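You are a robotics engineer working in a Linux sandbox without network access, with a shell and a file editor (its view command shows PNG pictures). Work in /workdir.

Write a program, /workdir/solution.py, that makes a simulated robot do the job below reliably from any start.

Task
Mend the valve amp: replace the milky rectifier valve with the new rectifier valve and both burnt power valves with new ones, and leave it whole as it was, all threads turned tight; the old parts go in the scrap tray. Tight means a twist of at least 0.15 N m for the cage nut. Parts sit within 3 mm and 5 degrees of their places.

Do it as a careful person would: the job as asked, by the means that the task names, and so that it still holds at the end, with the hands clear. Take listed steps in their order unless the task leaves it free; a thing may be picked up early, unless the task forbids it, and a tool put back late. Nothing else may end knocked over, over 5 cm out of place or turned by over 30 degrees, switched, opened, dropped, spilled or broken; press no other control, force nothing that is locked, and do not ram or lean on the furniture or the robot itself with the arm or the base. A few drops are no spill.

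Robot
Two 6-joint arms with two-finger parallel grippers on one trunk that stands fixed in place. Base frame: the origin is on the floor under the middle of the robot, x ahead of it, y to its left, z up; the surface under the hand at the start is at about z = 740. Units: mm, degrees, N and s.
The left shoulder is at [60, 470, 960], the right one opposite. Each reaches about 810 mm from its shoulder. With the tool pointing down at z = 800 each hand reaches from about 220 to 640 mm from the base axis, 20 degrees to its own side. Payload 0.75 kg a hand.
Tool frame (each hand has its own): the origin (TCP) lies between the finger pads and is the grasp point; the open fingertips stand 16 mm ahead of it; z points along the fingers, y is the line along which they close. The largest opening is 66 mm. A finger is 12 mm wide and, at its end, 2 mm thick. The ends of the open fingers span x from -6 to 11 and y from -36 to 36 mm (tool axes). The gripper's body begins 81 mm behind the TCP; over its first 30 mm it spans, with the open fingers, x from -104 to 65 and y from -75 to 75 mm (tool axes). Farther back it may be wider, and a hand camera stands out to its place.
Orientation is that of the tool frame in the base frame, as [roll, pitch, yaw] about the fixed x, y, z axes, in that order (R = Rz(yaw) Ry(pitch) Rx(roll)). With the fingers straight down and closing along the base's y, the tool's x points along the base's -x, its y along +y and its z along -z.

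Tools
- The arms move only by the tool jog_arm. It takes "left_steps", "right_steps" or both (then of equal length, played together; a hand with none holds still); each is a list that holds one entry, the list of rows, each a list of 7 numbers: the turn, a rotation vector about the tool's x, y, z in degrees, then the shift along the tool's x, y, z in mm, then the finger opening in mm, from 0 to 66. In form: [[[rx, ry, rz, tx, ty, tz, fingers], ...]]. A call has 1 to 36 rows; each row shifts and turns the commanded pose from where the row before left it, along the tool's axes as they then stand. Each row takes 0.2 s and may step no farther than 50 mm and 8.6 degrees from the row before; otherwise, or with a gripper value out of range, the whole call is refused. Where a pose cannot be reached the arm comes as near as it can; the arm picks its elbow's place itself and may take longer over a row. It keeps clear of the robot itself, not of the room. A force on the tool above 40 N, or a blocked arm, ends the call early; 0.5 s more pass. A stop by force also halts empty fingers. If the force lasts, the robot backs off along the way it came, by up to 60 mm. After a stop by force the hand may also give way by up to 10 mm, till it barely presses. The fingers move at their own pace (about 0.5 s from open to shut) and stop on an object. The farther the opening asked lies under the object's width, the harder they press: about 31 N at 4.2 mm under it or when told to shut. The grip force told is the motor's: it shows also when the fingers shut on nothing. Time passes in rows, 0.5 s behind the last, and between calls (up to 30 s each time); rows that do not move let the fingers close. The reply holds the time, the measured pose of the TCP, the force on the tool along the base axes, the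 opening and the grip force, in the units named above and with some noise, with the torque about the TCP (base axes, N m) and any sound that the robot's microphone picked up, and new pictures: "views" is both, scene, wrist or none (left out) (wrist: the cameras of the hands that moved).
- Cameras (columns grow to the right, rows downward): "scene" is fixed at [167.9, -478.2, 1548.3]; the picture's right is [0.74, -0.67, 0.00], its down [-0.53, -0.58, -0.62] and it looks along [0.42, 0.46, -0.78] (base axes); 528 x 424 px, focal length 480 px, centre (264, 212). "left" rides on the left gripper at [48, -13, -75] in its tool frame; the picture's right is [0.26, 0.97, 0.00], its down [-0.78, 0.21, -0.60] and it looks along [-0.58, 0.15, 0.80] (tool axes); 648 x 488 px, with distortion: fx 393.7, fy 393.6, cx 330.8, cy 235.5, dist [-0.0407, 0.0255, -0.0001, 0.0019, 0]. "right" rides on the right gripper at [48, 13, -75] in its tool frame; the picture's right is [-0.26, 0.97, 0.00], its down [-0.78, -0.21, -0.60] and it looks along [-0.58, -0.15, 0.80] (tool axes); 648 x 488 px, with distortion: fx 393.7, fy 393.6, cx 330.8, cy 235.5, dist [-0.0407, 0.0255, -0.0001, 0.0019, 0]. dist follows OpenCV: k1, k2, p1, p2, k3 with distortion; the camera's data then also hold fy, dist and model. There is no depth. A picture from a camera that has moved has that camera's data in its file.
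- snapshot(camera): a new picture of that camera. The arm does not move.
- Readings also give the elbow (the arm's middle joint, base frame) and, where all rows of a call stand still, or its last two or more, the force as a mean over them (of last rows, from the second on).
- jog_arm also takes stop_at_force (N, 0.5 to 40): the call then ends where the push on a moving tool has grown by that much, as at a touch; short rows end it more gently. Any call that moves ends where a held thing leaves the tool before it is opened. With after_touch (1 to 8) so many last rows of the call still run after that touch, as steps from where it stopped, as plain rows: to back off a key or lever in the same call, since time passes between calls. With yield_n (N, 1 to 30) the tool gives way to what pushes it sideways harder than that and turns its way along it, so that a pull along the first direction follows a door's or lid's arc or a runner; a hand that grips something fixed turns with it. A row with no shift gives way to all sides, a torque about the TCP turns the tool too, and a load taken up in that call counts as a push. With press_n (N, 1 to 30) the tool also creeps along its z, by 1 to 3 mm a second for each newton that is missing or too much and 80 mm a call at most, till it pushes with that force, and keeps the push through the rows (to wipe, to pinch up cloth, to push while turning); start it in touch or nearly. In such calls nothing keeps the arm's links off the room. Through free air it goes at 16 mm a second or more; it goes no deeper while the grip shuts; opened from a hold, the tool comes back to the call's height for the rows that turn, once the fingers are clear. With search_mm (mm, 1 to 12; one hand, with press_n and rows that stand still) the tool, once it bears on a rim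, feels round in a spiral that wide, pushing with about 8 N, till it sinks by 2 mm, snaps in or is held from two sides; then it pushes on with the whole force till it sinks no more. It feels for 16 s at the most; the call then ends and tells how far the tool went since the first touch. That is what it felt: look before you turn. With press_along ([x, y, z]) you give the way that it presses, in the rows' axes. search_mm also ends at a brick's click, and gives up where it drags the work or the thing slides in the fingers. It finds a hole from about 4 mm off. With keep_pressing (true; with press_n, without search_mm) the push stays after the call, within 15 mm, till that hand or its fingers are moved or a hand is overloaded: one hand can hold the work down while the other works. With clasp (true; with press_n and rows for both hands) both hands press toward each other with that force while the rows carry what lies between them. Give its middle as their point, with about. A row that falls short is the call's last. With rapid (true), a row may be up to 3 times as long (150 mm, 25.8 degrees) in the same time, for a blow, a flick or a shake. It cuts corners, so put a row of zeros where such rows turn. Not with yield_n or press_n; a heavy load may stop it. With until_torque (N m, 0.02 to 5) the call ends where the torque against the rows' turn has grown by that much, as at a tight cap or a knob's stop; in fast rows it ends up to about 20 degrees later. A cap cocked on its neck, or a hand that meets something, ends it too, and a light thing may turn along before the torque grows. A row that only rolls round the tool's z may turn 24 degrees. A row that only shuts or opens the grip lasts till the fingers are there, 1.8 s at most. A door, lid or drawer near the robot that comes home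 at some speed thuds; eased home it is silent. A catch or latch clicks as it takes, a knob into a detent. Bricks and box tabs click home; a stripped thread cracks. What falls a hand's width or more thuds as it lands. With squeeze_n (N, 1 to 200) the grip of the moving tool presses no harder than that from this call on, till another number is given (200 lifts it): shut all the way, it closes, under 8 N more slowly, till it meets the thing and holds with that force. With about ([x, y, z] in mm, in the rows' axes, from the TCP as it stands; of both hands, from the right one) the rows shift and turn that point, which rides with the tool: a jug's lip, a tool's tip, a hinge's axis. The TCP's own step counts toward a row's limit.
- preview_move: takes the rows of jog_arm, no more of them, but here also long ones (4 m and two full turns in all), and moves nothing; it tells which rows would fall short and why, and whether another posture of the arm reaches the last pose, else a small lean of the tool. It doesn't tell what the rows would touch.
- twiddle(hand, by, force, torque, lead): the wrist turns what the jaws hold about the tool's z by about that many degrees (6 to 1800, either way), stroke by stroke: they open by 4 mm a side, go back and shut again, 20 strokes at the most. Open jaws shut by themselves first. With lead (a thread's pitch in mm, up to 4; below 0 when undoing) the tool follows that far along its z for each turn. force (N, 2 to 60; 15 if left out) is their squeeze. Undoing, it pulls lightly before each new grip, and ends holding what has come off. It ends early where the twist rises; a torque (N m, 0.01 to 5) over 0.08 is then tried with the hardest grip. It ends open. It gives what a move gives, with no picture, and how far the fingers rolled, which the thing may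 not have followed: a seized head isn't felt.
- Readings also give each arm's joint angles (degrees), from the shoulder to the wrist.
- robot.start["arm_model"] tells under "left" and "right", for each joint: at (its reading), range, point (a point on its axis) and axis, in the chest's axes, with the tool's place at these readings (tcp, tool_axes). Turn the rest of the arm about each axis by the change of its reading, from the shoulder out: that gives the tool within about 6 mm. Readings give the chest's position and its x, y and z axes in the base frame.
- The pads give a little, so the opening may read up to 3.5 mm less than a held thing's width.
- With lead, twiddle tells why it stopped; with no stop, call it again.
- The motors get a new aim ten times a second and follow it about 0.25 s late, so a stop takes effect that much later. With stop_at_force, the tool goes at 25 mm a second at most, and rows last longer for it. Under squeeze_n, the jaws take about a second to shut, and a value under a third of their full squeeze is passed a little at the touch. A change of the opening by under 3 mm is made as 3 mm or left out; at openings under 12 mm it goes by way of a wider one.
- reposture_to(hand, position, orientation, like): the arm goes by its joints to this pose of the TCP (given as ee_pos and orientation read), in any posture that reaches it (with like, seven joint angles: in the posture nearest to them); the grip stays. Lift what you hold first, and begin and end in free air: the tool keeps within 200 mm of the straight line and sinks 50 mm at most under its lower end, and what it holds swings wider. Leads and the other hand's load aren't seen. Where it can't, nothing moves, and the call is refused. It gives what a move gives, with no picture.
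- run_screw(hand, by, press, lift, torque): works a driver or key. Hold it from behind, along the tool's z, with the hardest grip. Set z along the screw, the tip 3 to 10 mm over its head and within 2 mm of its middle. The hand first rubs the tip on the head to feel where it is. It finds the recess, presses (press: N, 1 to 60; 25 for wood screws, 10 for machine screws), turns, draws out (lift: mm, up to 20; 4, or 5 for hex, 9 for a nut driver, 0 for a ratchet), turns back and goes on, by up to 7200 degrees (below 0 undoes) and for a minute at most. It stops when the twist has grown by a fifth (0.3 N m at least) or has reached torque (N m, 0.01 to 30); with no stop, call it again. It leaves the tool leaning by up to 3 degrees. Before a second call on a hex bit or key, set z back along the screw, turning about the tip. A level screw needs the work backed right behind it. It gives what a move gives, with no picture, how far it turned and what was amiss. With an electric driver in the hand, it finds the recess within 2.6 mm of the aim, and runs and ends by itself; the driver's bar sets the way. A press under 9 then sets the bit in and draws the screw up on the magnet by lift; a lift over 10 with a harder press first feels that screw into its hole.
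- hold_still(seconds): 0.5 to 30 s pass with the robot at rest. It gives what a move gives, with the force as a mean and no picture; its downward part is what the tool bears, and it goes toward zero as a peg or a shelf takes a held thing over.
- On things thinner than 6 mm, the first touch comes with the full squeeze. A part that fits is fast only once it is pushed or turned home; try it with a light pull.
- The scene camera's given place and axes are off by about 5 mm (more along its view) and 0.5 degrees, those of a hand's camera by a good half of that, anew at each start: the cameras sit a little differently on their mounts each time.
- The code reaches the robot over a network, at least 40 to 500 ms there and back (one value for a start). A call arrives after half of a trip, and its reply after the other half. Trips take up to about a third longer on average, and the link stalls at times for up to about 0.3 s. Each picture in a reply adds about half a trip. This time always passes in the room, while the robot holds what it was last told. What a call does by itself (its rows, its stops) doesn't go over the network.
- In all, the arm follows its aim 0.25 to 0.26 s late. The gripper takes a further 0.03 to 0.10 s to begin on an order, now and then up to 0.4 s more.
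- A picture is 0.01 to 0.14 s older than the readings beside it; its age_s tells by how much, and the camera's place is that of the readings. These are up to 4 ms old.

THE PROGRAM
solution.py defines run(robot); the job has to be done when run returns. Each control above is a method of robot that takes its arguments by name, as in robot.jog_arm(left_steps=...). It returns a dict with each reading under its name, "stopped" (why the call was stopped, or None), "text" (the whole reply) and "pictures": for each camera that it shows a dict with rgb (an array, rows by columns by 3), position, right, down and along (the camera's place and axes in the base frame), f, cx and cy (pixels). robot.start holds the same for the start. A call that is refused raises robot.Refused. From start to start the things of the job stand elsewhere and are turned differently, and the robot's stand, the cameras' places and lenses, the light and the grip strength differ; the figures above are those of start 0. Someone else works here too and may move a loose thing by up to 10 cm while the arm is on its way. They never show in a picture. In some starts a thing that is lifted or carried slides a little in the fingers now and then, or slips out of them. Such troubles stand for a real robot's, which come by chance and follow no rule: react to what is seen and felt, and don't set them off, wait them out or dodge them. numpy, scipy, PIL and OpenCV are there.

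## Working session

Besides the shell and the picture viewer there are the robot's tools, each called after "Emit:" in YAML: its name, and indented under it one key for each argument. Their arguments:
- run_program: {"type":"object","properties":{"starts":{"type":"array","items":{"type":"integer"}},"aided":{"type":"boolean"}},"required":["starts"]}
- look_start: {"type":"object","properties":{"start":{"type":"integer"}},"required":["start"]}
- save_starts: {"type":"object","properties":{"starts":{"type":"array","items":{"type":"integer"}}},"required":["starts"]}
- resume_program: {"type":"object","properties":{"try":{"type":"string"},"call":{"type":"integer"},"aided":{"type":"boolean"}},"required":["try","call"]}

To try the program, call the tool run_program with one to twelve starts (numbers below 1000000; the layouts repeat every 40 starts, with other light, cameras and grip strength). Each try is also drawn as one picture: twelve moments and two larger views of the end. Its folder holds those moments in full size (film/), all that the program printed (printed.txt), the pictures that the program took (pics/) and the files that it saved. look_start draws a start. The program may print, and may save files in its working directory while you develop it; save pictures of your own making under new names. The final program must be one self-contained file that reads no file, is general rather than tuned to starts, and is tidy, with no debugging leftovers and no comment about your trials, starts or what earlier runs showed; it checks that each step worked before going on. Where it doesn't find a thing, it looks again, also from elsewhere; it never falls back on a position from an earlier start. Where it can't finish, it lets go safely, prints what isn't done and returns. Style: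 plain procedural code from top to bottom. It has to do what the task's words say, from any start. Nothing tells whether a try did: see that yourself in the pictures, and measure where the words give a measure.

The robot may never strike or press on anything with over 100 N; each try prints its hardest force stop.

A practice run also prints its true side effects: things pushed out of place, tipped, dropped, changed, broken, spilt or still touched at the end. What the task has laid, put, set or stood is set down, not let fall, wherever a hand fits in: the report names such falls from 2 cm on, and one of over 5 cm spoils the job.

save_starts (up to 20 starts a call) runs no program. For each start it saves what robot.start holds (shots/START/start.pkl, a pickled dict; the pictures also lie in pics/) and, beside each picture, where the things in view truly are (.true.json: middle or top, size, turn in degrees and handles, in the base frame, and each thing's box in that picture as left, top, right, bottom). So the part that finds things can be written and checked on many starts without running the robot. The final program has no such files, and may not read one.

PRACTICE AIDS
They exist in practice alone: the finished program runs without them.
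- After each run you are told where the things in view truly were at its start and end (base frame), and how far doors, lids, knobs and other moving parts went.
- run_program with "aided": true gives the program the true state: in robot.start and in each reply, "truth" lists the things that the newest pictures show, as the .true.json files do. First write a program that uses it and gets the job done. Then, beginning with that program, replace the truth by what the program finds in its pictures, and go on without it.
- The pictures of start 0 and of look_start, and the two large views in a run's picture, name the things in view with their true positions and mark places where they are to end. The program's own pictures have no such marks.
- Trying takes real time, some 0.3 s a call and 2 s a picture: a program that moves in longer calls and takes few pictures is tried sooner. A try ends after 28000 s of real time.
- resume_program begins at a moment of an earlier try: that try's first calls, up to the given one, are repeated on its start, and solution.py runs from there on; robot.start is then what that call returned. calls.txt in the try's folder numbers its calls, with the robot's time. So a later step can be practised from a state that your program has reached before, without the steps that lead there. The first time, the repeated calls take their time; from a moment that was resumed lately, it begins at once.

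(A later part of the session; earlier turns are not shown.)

```bash
cd /workdir; ls; wc -l src/*.py; cat build.sh
```

```text
bak
build.sh
dev
f.sh
mont.py
pics
runs
shots
solution.py
src
start0
tab.py
v
  103 src/a_geom.py
   95 src/b_shapes.py
  357 src/c_vision.py
  278 src/d_arm.py
  136 src/e_look.py
  325 src/f_job.py
   38 src/g_run.py
 1332 total
#!/bin/sh
cd /workdir; cat src/*.py > dev/main.py
```

```bash
cd /workdir; cat src/a_geom.py src/b_shapes.py
```

```text
import cv2
import numpy as np
from scipy.spatial import ConvexHull
from scipy.spatial.transform import Rotation

# ---------------------------------------------------------------- poses (4 x 4, mm and degrees)

inv = np.linalg.inv
norm = np.linalg.norm


def place(x=0.0, y=0.0, z=0.0):
    pose = np.eye(4)
    pose[:3, 3] = x, y, z
    return pose


def turn(x=0.0, y=0.0, z=0.0):
    """The pose of a rotation vector."""
    pose = np.eye(4)
    pose[:3, :3] = cv2.Rodrigues(np.radians([x, y, z], dtype=float))[0]
    return pose


def rotvec(matrix):
    return Rotation.from_matrix(matrix[:3, :3]).as_rotvec(degrees=True)


def shifted(pose, step):
    """The pose shifted and turned by six numbers in its own axes."""
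    return pose @ place(*step[:3]) @ turn(*step[3:])


def carry(pose, points):
    return np.asarray(points, float) @ pose[:3, :3].T + pose[:3, 3]


def heading(pose):
    return np.degrees(np.arctan2(pose[1, 0], pose[0, 0]))


def lean(pose):
    return np.degrees(np.arccos(np.clip(pose[2, 2], -1, 1)))


def upright(x, y, z, yaw=0.0):
    return place(x, y, z) @ turn(z=yaw)


def up(pose, height):
    return place(z=height) @ pose


def gap_between(one, two):
    """The second pose in the axes of the first: shift and rotation vector."""
    relative = inv(one) @ two
    return np.concatenate([relative[:3, 3], rotvec(relative)])


def hand_pose(x, y, z, way=0.0, tilt=0.0):
    """Fingers down, then tilted so that they point toward the compass direction `way`."""
    return upright(x, y, z, way) @ turn(y=180 - tilt)


# ---------------------------------------------------------------- shapes: things are sets of convex parts

def part(points, look=None, fallen=None, opaque=True, solid=True, plain=False):
    """A convex part. `look` tells how it differs from its surroundings in (light, red, yellow), and `fallen` tells
    that where it differs for a thing that isn't upright. (0, 0, 0) accepts any contrast; an empty look has no outline.
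    A plain part is a background against which other things stand out."""
    points = np.asarray(points, float)
    hull = ConvexHull(points)
    planes = hull.equations
    one, corner = np.divmod(np.arange(hull.neighbors.size), 3)
    two = hull.neighbors.ravel()
    crease = (one < two) & (norm(planes[one] - planes[two], axis=1) > 1e-6)
    one, two, corner = one[crease], two[crease], corner[crease]
    ends = np.stack([hull.simplices[one, (corner + 1) % 3], hull.simplices[one, (corner + 2) % 3]], 1)
    return dict(points=points, ends=ends, one=planes[one], two=planes[two], planes=np.unique(planes.round(6), axis=0),
                looks=(look, look if fallen is None else fallen), opaque=opaque, solid=solid, plain=plain)


def box(xs, ys, zs, rounding=0.0):
    """The corner points of a box, which may have rounded edges."""
    signs = np.array([(i, j, k) for i in (-1, 1) for j in (-1, 1) for k in (-1, 1)])
    spans = np.array([xs, ys, zs], float)
    middle, half = spans.mean(1), np.ptp(spans, axis=1) / 2
    if not rounding:
        return middle + signs * half
    ways = np.array([(i, j, k) for i in (0, 1) for j in (0, 1) for k in (0, 1)][1:], float)
    ways /= norm(ways, axis=1)[:, None]
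    return (middle + signs[:, None] * (half - rounding + rounding * ways)).reshape(-1, 3)


def turned(profile, x=0.0, y=0.0, sides=32):
    """The points of an upright round body, from its (height, radius) pairs."""
    angles = np.arange(sides) * 2 * np.pi / sides
    return np.array([(x + r * np.cos(a), y + r * np.sin(a), z) for z, r in profile for a in angles])


def dome(top, radius, height):
    return [(top - height + height * np.sin(a), radius * np.cos(a)) for a in np.radians([0, 18, 36, 54, 72, 85])]



# ---------------------------------------------------------------- the things of the job and the hands

TABLE = 740.0
DECK = 54.0                       # the amp's top, over the table
SOCKETS = (57.0, 0.0, -57.0)      # along the amp, from its middle; the first takes the rectifier
SEATED = 56.0                     # a valve's foot in its socket, over the table
STUD = -124.0                     # along the amp; the cage's other tab sits on a pin opposite
SLOTS = (64.0, 0.0, -64.0)        # along the holder; the first holds the rectifier
RECTIFIER = dict(height=90.5, glass=16.1, base=17.4, mica=13.9)
POWER = dict(height=82.0, glass=14.2, base=15.8, mica=12.4)
KINDS = (RECTIFIER, POWER, POWER)

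ANY, DARK, PALE, LIGHTER, DARKER = (0, 0, 0), (-1, -1, -1), (1, -2, 0), (1, 0, 0), (-1, 0, 0)
RED, BRASS, YELLOW, GREY = (0, 3, 0), (0, -1, 3), (0, -2, 3), (-0.5, -2, -3)


def rod(low, high, radius, look=None, x=0.0, y=0.0, **more):
    return part(turned([(low, radius), (high, radius)], x, y), look, **more)


def disc(z, radius, look, x=0.0, y=0.0, **more):
    return rod(z - 0.1, z, radius, look, x, y, opaque=False, **more)


def amp_shape():
    """Origin on the table under the middle socket; x points away from the front panel."""
    parts = [part(box((-44, 135.3), (-150, 150), (8.3, DECK), 2), plain=True),
             part(np.concatenate([box((x, 135.3), (-150, 150), (z, DECK), 2) for x, z in ((-43, 8.3), (-44, 49))]), RED, opaque=False),
             part(box((-43.8, -43.7), (-148.6, 148.6), (9.6, 52.8)), (1, -2, 1), opaque=False),
             part(box((-66, -44), (-126, -110), (18, 34)), opaque=False),
             part(box((86.7, 116.9), (64.3, 137.7), (DECK, 120.1), 1), DARK),
             part(box((87, 117), (-138.2, -72.3), (DECK, 109.1), 1), DARK),
             part(box((74.6, 129.4), (72, 130), (55.2, 111.8), 5.8), DARK),
             part(box((74.6, 129.4), (-130.2, -80.7), (55.2, 100.6), 5.8), DARK),
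             rod(DECK, 68, 3, y=-STUD), rod(DECK, 69.5, 2.8, (0, -2, 0), y=STUD)]
    for y, z, radius in ((32, 105, 15.1), (-8.2, 101, 12.1), (-44.4, 101, 12.1)):
        parts += [rod(DECK, z, radius, None, 104.2, y), disc(z, radius, PALE, 104.2, y)]
    for y in (-40, 10, 60):
        parts.append(part(carry(place(0, y, 26.1) @ turn(y=-90), turned([(44, 10.6), (58, 8.5)])), (-1, 0, -1)))
    for y in SOCKETS:
        parts += [rod(DECK, 68.1, 16, PALE, y=y), disc(68.1, 4, DARKER, y=y)]
    return parts


def cage_shape():
    """Origin in the middle of its underside."""
    parts = [part(box((-28.5, 28.5), (-87.5, 87.5), (0, 99)), fallen=PALE), part(box((-6.7, 6.7), (-30, 30), (100, 120), 3), DARK),
             part(box((-29.1, 29.1), (-88.1, 88.1), (100.1, 100.2)), ANY, opaque=False)]
    for side in (-1, 1):
        parts += [part(box((-12, 12), (80 * side, 135 * side), (2.8, 2.9)), PALE), disc(2.9, 3.3, DARKER, y=side * STUD)]
    return parts


def nut_shape():
    """Origin in the middle of its underside."""
    return [rod(0, 6, 7), rod(6, 18, 12, BRASS), disc(18, 3.2, DARKER),
            disc(0.1, 2.8, (), fallen=DARKER), disc(0.1, 7, (), fallen=ANY)]


def valve_shape(kind, new):
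    """Origin at the foot of its spigot."""
    height, glass, base, mica = kind.values()
    cap = dome(height, glass, 11)
    bulb = turned([(28, glass)] + cap)
    parts = [rod(0, 12, 4, solid=False), rod(12, 33, base, ANY if kind is RECTIFIER else DARK, fallen=ANY)]
    if not new:
        return parts + [part(bulb, PALE) if kind is RECTIFIER else part(bulb, DARK, ANY)]
    return parts + [part(bulb, opaque=False), part(turned(cap), ANY), rod(39.5, 40, mica, LIGHTER, fallen=()),
                    rod(height - 18, height - 17.5, mica), rod(40.4, height - 18, 7.3, DARKER, fallen=()),
                    rod(30, height - 8, 9, fallen=GREY, opaque=False)]


def holder_shape():
    return [part(box((-93.8, 93.8), (-27.8, 27.8), (0, 16.2)), ANY, plain=True)]


def tray_shape():
    corners = [turned([(0, 11.7), (28.5, 11.7)], x, y, 16) for x in (-63.4, 63.4) for y in (-63.4, 63.4)]
    walls = [part(carry(turn(z=yaw), box((71, 75), (-75, 75), (0, 28.5))), opaque=False) for yaw in (0, 90, 180, 270)]
    return [part(np.concatenate(corners), YELLOW, opaque=False, solid=False), part(box((-72, 72), (-72, 72), (0, 4)), plain=True), *walls]


def hand_shape(gap, look=None):
    """In the tool's axes; only the fingers' ends can have a look."""
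    parts = [part(box((-35, 17), (-75, 75), (-105, -81))), part(box((-35, 25), (-25, 25), (-220, -105))),
             part(box((-104, -50), (-22, 22), (-140, -92))), part(box((42, 66), (-26, 26), (-120, -68)), opaque=False)]
    for side in (-1, 1):
        def piece(*levels):
            return [(x, side * (gap / 2 + y), z) for z, xs, ys in levels for x in xs for y in ys]
        waist = (-30.65, (-17.4, 18.6), (4.3, 20.9))
        parts += [part(piece((16.3, (-1.2, 8.8), (0, 1.75)), waist), look),
                  part(piece((-30, *waist[1:]), (-47, (-28, 28), (5.5, 26)), (-81, (-20, 20), (6, 26))))]
    return parts
```

```bash
cd /workdir; cat src/c_vision.py
```

```text
# ---------------------------------------------------------------- fitting shapes to pictures

def body(pose, parts=(), parent=None, spread=(0,) * 6, **more):
    """Something whose pose can be fitted; with a parent, the pose is relative to that body. `spread` is
    the doubt about it along and about its own axes or, if it is held, those of the hand."""
    return dict(pose=pose.copy(), parts=parts, parent=parent, spread=np.array(spread, float), held=False,
                step=np.zeros(6), doubt=np.zeros((6, 6)), match=0.0, seen=0, **more)


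def own_pose(thing):
    step = shifted(np.eye(4), thing["step"])
    return step @ thing["pose"] if thing["held"] else thing["pose"] @ step


def world_pose(thing):
    pose = own_pose(thing)
    return pose if thing["parent"] is None else world_pose(thing["parent"]) @ pose


def camera_pose(picture):
    u, _, v = np.linalg.svd(np.column_stack([picture["right"], picture["down"], picture["along"]]))
    pose = place(*picture["position"])
    pose[:3, :3] = u @ v
    return pose


def project(picture, points):
    """Pixels of points given in the camera's axes."""
    depth = np.maximum(points[..., 2], 1.0)
    x, y = np.clip(points[..., 0] / depth, -3, 3), np.clip(points[..., 1] / depth, -3, 3)
    k1, k2, p1, p2, _ = picture.get("dist", np.zeros(5))
    r2 = x * x + y * y
    k = 1 + k1 * r2 + k2 * r2 * r2
    u = x * k + 2 * p1 * x * y + p2 * (r2 + 2 * x * x)
    v = y * k + p1 * (r2 + 2 * y * y) + 2 * p2 * x * y
    return np.stack([picture["f"] * u + picture["cx"] - 0.5,
                     picture.get("fy", picture["f"]) * v + picture["cy"] - 0.5], -1)


def shades(picture):
    """Per pixel: lightness, redness and yellowness, then the plain colours."""
    if "shades" not in picture:
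        colour = cv2.GaussianBlur(picture["rgb"].astype(np.float32), (0, 0), 0.7)
        r, g, b = np.moveaxis(colour, 2, 0)
        total = r + g + b + 40
        picture["shades"] = np.dstack([np.log(total), (r - 2 * g + b) / total, (g - b) / total]), colour
    return picture["shades"]


def hidden(shape, eye, points, margin):
    """Which of the points a convex part, grown by the margin, hides from the eye."""
    planes = shape["planes"]
    start = planes[:, :3] @ eye + planes[:, 3] - margin
    slope = (points - eye) @ planes[:, :3].T
    cross = -start / np.where(np.abs(slope) < 1e-9, 1e-9, slope)
    enter = np.where(slope < -1e-9, cross, 0).max(1)
    leave = np.where(slope < -1e-9, 1, cross).min(1)
    return enter < np.minimum(leave, 1)


def outline(shape, look, parts, eye, spacing):
    """Points on a part's outline as seen from the eye, `spacing` radians apart, each with the way inward and
    its look. In front of another dark part, a dark one has no outline."""
    facing = [planes[:, :3] @ eye + planes[:, 3] > 0 for planes in (shape["one"], shape["two"])]
    a, b = shape["points"][shape["ends"][facing[0] != facing[1]].T]
    pieces = np.ceil(norm(b - a, axis=1) / 0.5).astype(int)
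    edge = np.repeat(np.arange(len(a)), pieces)
    share = (np.arange(len(edge)) - np.repeat(np.cumsum(pieces) - pieces, pieces) + 0.5) / pieces[edge]
    points = a[edge] + share[:, None] * (b - a)[edge]
    inward = np.cross(points - eye, (b - a)[edge])
    angle = norm(inward, axis=1) / pieces[edge] / norm(points - eye, axis=1) ** 2
    inward *= (np.sign(inward @ (shape["points"].mean(0) - eye)) / (norm(inward, axis=1) + 1e-9))[:, None]
    pick = np.diff(np.floor(np.cumsum(angle) / spacing + 0.5), prepend=0) > 0
    points, inward = points[pick], inward[pick]
    for other in parts:
        if look == other["looks"][0] == DARK and other is not shape:
            pick = ~hidden(other, eye, 2 * (points - 0.5 * inward) - eye, 0)
            points, inward = points[pick], inward[pick]
    return points, inward, np.tile(np.float32(look), (len(points), 1))


def shows(shape, eye):
    """Whether a part is well away from the eye and, if it is flat, isn't seen edge-on."""
    offset = eye - shape["points"].mean(0)
    return norm(offset) > 20 and (np.abs(offset[np.ptp(shape["points"], axis=0) < 0.3]) > 0.08 * norm(offset)).all()


def usable(picture, pixels, border=0):
    """Which of these pixels lie in the picture, off its border and off what was masked in it."""
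    height, width = picture["rgb"].shape[:2]
    u, v = np.moveaxis(np.rint(pixels).astype(int), -1, 0)
    inside = (u >= border) & (u < width - border) & (v >= border) & (v < height - border)
    return inside & (picture["mask"][v * inside, u * inside] == 0) if "mask" in picture else inside


def mask(picture, camera, things):
    """Masks the known things in a picture, all but their plain parts."""
    picture["mask"] = np.zeros(picture["rgb"].shape[:2], np.uint8)
    for thing in things:
        for shape in thing["parts"]:
            ahead = carry(inv(world_pose(camera)) @ world_pose(thing), shape["points"])
            if shape["opaque"] and not shape["plain"] and ahead[:, 2].min() > 15:
                cv2.fillConvexPoly(picture["mask"], cv2.convexHull(np.int32(project(picture, ahead))), 1)
    picture["mask"] = cv2.dilate(picture["mask"], np.ones((9, 9)))


def outlines(picture, camera, things, spacing=5.0):
    """For each thing, the points of its outline that the picture should show."""
    poses = [inv(world_pose(camera)) @ world_pose(thing) for thing in things]
    eyes = [inv(pose)[:3, 3] for pose in poses]
    found = []
    for thing, pose, eye in zip(things, poses, eyes):
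        looks = [shape["looks"][int(lean(world_pose(thing)) > 45)] for shape in thing["parts"]]
        rims = [outline(shape, look, thing["parts"], eye, spacing / picture["f"])
                for shape, look in zip(thing["parts"], looks) if look and shows(shape, eye)]
        if not rims:
            continue
        points, inward, looks = (np.concatenate(column) for column in zip(*rims))
        ahead = carry(pose, points)
        pixels = project(picture, ahead)
        keep = np.flatnonzero((ahead[:, 2] > 15) & usable(picture, pixels, 5))
        for other, other_pose, other_eye in zip(things, poses, eyes):
            there = carry(inv(other_pose), ahead)
            for shape in other["parts"]:
                if shape["opaque"] and len(keep):
                    keep = keep[~hidden(shape, other_eye, there[keep], -0.3 if other is thing else 0.5)]
        if len(keep):
            normals = project(picture, carry(pose, points[keep] + 0.1 * inward[keep])) - pixels[keep]
            found.append(dict(picture=picture, camera=camera, thing=thing, points=points[keep], looks=looks[keep],
                              normals=normals / (norm(normals, axis=1)[:, None] + 1e-12)))
    return found


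def rim_pixels(rim):
    return project(rim["picture"], carry(inv(world_pose(rim["camera"])) @ world_pose(rim["thing"]), rim["points"]))


def contrast(looks, slopes):
    """How strongly a change of shades, going inward, fits a look: about 1 for a faint edge."""
    signed = np.einsum("...k,...k", looks, slopes)
    return np.where(looks.any(-1), signed, norm(slopes * (1, 2, 2), axis=-1)) / 0.05


def find_edges(rim, reach):
    """Looks across the outline for the edge that fits best; notes where it lies and how clear it is."""
    pixels, normals = rim_pixels(rim), rim["normals"]
    steps = np.arange(-reach - 3, reach + 4)
    line = pixels[:, None] + steps[:, None] * normals[:, None]
    along = normals[:, None, ::-1] * (1, -1)
    slopes = []
    for image in shades(rim["picture"]):
        profile = sum(cv2.remap(image, (line + k * along).astype(np.float32), None, cv2.INTER_LINEAR,
                                borderMode=cv2.BORDER_REPLICATE) for k in (-1.2, 0, 1.2)) / 3
        slopes.append((profile[:, 2:] - profile[:, :-2]) / 2)
    steps = steps[1:-1]
    strength = contrast(rim["looks"][:, None], slopes[0])
    peak = (strength >= np.roll(strength, 1, 1)) & (strength >= np.roll(strength, -1, 1)) & (np.abs(steps) <= reach)
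    merit = np.sqrt(np.clip(strength, 0, 6)) * peak * np.exp(-(steps / reach) ** 2)
    rows, best = np.arange(len(pixels)), merit.argmax(1).clip(2, len(steps) - 3)
    clear = (strength * peak)[rows, best]
    sharp = norm(slopes[1], axis=2)
    best += np.stack([sharp[rows, best + k] for k in (-1, 0, 1)]).argmax(0) - 1
    before, here, after = (sharp[rows, best + k] for k in (-1, 0, 1))
    offset = steps[best] + np.clip((before - after) / np.minimum(2 * (before - 2 * here + after), -1e-6), -0.6, 0.6)
    rim["edges"] = pixels + offset[:, None] * normals
    rim["clear"] = np.clip(clear * 2 - 1, 0, 1)


def misfit(rim):
    return ((rim_pixels(rim) - rim["edges"]) * rim["normals"]).sum(1)


def moving_parts(views):
    """The (body, axis) pairs that a fit may change."""
    bodies = {}
    for _, camera, things in views:
        for thing in (camera, *things):
            while thing is not None:
                bodies[id(thing)], thing = thing, thing["parent"]
    return [(thing, axis) for thing in bodies.values() for axis in np.flatnonzero(thing["spread"])]


def slopes_of(measure, free):
    """A measure, and its change per unit of doubt in each free axis."""
    value, columns = measure(), []
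    for thing, axis in free:
        thing["step"][axis] += 0.01
        columns.append((measure() - value) * thing["spread"][axis] / 0.01)
        thing["step"][axis] -= 0.01
    return value, np.stack(columns, -1)


def refine(views, reaches=(10, 6, 4, 3, 2), spacing=5.0):
    """Moves the bodies of the (picture, camera, things) views till their outlines lie on edges.
    Each thing is told which share of its outline matches; the number of matching points is returned."""
    free = moving_parts(views)
    rims = []
    for reach in reaches:
        rims = [rim for view in views for rim in outlines(*view, spacing)]
        if not rims:
            break
        for rim in rims:
            find_edges(rim, reach)
        clear = np.concatenate([rim["clear"] for rim in rims])
        if free:
            error, slopes = slopes_of(lambda: np.concatenate([misfit(rim) for rim in rims]), free)
            known = np.array([thing["step"][axis] / thing["spread"][axis] for thing, axis in free])
            change = np.zeros(len(free))
            for scale in reach * np.array([0.6, 0.4, 0.3, 0.25, 0.25]):
                weights = clear / (1 + ((error + slopes @ change) / scale) ** 2) ** 2 / (1 + scale) ** 2
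                doubt = inv(slopes.T * weights @ slopes + np.eye(len(free)))
                change = -doubt @ (slopes.T @ (weights * error) + known)
            for (thing, axis), amount, row in zip(free, change, doubt):
                thing["step"][axis] += amount * thing["spread"][axis]
                own = [other is thing for other, _ in free]
                thing["doubt"][axis, thing["spread"] > 0] = row[own] * thing["spread"][axis] * thing["spread"][thing["spread"] > 0]
    total = 0.0
    for thing in {id(thing): thing for view in views for thing in view[2]}.values():
        hits = [rim["clear"] * (np.abs(misfit(rim)) < 1.2) for rim in rims if rim["thing"] is thing]
        hits = np.concatenate(hits) if hits else np.zeros(0)
        thing["seen"], thing["match"] = len(hits), hits.sum() / max(len(hits), 1)
        total += hits.sum()
    return total


def gradients(picture, blur):
    key = "gradients", blur
    if key not in picture:
        image = cv2.GaussianBlur(shades(picture)[0], (0, 0), blur)
        picture[key] = np.stack(np.gradient(image, axis=(1, 0)), 2) * blur
    return picture[key]


def agreement(picture, blur, pixels, normals, looks):
    """For each set of outline pixels, how well it lies on fitting edges of the blurred picture."""
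    inside = usable(picture, pixels)
    u, v = np.moveaxis(np.rint(pixels).astype(int), -1, 0) * inside
    change = gradients(picture, blur)[v, u]
    across = change[..., 0, :] * normals[..., :1] + change[..., 1, :] * normals[..., 1:]
    along = change[..., 0, :] * normals[..., 1:] - change[..., 1, :] * normals[..., :1]
    strength = contrast(looks, across) - 0.5 * np.abs(contrast(looks, along))
    return (inside * np.tanh(np.maximum(strength, 0) / 2)).sum(-1)


def search(views, tries=5):
    """Like refine, but from farther off: scatters guesses over the bodies' doubt and refines the best."""
    free = moving_parts(views)
    rims = [rim for view in views for rim in outlines(*view, 11.0)]
    if not rims:
        return refine(views)
    motions = [slopes_of(lambda: rim_pixels(rim), free) for rim in rims]
    dice = np.random.default_rng(0)
    start = np.array([thing["step"][axis] / thing["spread"][axis] for thing, axis in free])
    guesses = dice.normal(size=(5000, len(free))) - start
    for blur, kept, jitter in ((6, 150, 0.3), (6, 100, 0.15), (3, 60, 0.08), (3, 40, 0)):
        merit = -0.5 * ((guesses + start) ** 2).sum(1)
        for rim, (pixels, slopes) in zip(rims, motions):
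            merit += agreement(rim["picture"], blur, pixels + np.einsum("ijk,gk->gij", slopes, guesses),
                               rim["normals"].astype(np.float32), rim["looks"])
        guesses = guesses[np.argsort(-merit)[:kept]]
        if jitter:
            guesses = np.concatenate([guesses, (guesses + jitter * dice.normal(size=(15, *guesses.shape))).reshape(-1, len(free))])
    slopes = np.concatenate([slopes.reshape(-1, len(free)) for _, slopes in motions])
    chosen = [np.zeros(len(free))]
    for guess in guesses:
        if len(chosen) <= tries and all(np.abs(slopes @ (guess - other)).mean() > 3 for other in chosen):
            chosen.append(guess)
    results = []
    for guess in chosen:
        for (thing, axis), amount in zip(free, guess + start):
            thing["step"][axis] = amount * thing["spread"][axis]
        merit = refine(views, (10, 5, 3), 8.0)
        steps = np.array([thing["step"][axis] / thing["spread"][axis] for thing, axis in free])
        results.append((merit - 0.5 * steps @ steps, steps))
    for (thing, axis), amount in zip(free, max(results, key=lambda result: result[0])[1]):
        thing["step"][axis] = amount * thing["spread"][axis]
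    return refine(views, (4, 3, 2))


def floor_map(things):
    """The height of the table and of all that stands on it, for squares of 2 mm around the robot."""
    floor = np.full((1000, 1000), TABLE, np.float32)
    solids = [carry(world_pose(thing), shape["points"]) for thing in things for shape in thing["parts"] if shape["solid"]]
    for points in sorted(solids, key=lambda points: points[:, 2].max()):
        cv2.fillConvexPoly(floor, cv2.convexHull(np.int32(points[:, :2] / 2 + 500)), points[:, 2].max())
    return floor


def resting(floor, thing, stance, spots):
    """Where a thing in this stance comes to rest when it is lowered onto the floor at these spots."""
    ends = np.concatenate([shape["points"][shape["ends"]] for shape in thing["parts"] if shape["solid"]])
    points = carry(stance, np.concatenate([ends[:, 0] + share * (ends[:, 1] - ends[:, 0]) for share in (0, 0.33, 0.67)]))
    points = points[np.argsort(points[:, 2])]
    points = points[np.unique(np.rint(points[:, :2] / 8), axis=0, return_index=True)[1]]
    x, y = np.int32((spots[:, None, :2] + points[:, :2]) / 2 + 500).clip(0, 999).T
    return np.column_stack([spots[:, :2], (floor[y, x].T - points[:, 2]).max(1)])


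def edge_maps(picture, look, width):
    """For each of 16 directions: how clearly an edge of this look, however faint, crosses a window around each pixel."""
    key = "edges", tuple(look), width
    if key not in picture:
        right, down = np.moveaxis(gradients(picture, 1.0), 2, 0)
        maps = []
        for angle in np.arange(16, dtype=np.float32) * np.pi / 8:
            across = contrast(look, right * np.cos(angle) + down * np.sin(angle))
            along = contrast(look, right * np.sin(angle) - down * np.cos(angle))
            clear = np.tanh(np.maximum(across - 1.5 * np.abs(along) - 0.1, 0) / 0.5) * (picture.get("mask", 0) == 0)
            maps.append(cv2.blur(cv2.dilate(np.float32(clear), np.ones((width, width))), (3, 3)))
        picture[key] = np.float16(maps - 0.7 * np.mean(maps, 0) - 0.1)
    return picture[key]


def likeness(picture, camera, things, shifts, width):
    """How well the outline of these things lies on the picture's edges, for each of these shifts."""
    to_camera, merits = inv(world_pose(camera)), np.zeros(len(shifts))
    for rim in outlines(dict(f=picture["f"], cx=1250, cy=1250, rgb=np.empty((2500, 2500, 0))), camera, things, width):
        points = carry(world_pose(rim["thing"]), rim["points"]) + shifts[:, None]
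        pixels = project(picture, np.float32(carry(to_camera, points)))
        inside = usable(picture, pixels)
        u, v = np.moveaxis(np.rint(pixels).astype(int), -1, 0) * inside
        ways = np.rint(np.arctan2(*rim["normals"].T[::-1]) * 8 / np.pi).astype(int) % 16
        for look in np.unique(rim["looks"], axis=0):
            own = (rim["looks"] == look).all(1)
            merits += (edge_maps(picture, look, width)[ways[own], v[:, own], u[:, own]] * inside[:, own]).sum(1, float)
    return merits


def hunt(views, thing, stances, reach, pitch=5, floor=None, tries=4):
    """Tries a thing in these stances at all places within reach of its pose, at its height or else on a floor.
    The likeliest are fitted in full, and the best of those is kept."""
    side = np.arange(-reach, reach + 1, pitch)
    offsets = np.stack([*np.meshgrid(side, side), np.zeros((len(side), len(side)))], -1).reshape(-1, 3)
    spots, tiles = thing["pose"][:3, 3] + offsets, np.rint(offsets / 161) @ (1, 10, 0)
    places = np.array([spots if floor is None else resting(floor, thing, stance, spots) for stance in stances])
    group = [other for other in views[0][2] if thing is other or thing is other["parent"]]
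    merits = np.zeros(places.shape[:2])
    for tile in np.unique(tiles):
        for row, stance, near in zip(merits, stances, places[:, tiles == tile]):
            thing["pose"], thing["step"] = place(*near.mean(0)) @ stance, np.zeros(6)
            for picture, camera, _ in views:
                row[tiles == tile] += likeness(picture, camera, group, near - near.mean(0), pitch // 2 * 2 + 3)
    free, results = moving_parts(views), []
    for _ in range(tries):
        k, n = np.unravel_index(merits.argmax(), merits.shape)
        alike = [norm(rotvec(inv(stances[k]) @ stance)) < 25 for stance in stances]
        merits[np.ix_(alike, norm(spots - spots[n], axis=1) < 4 * pitch)] = -np.inf
        thing["pose"] = place(*places[k, n]) @ stances[k]
        for other, axis in free:
            other["step"][axis] = 0
        search(views, 3)
        results.append((sum((other["match"] - 0.3) * other["seen"] for other in group), thing["pose"],
                        [other["step"][axis] for other, axis in free]))
    _, thing["pose"], steps = max(results, key=lambda result: result[0])
    for (other, axis), amount in zip(free, steps):
        other["step"][axis] = amount
    refine(views, (3, 2))
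```

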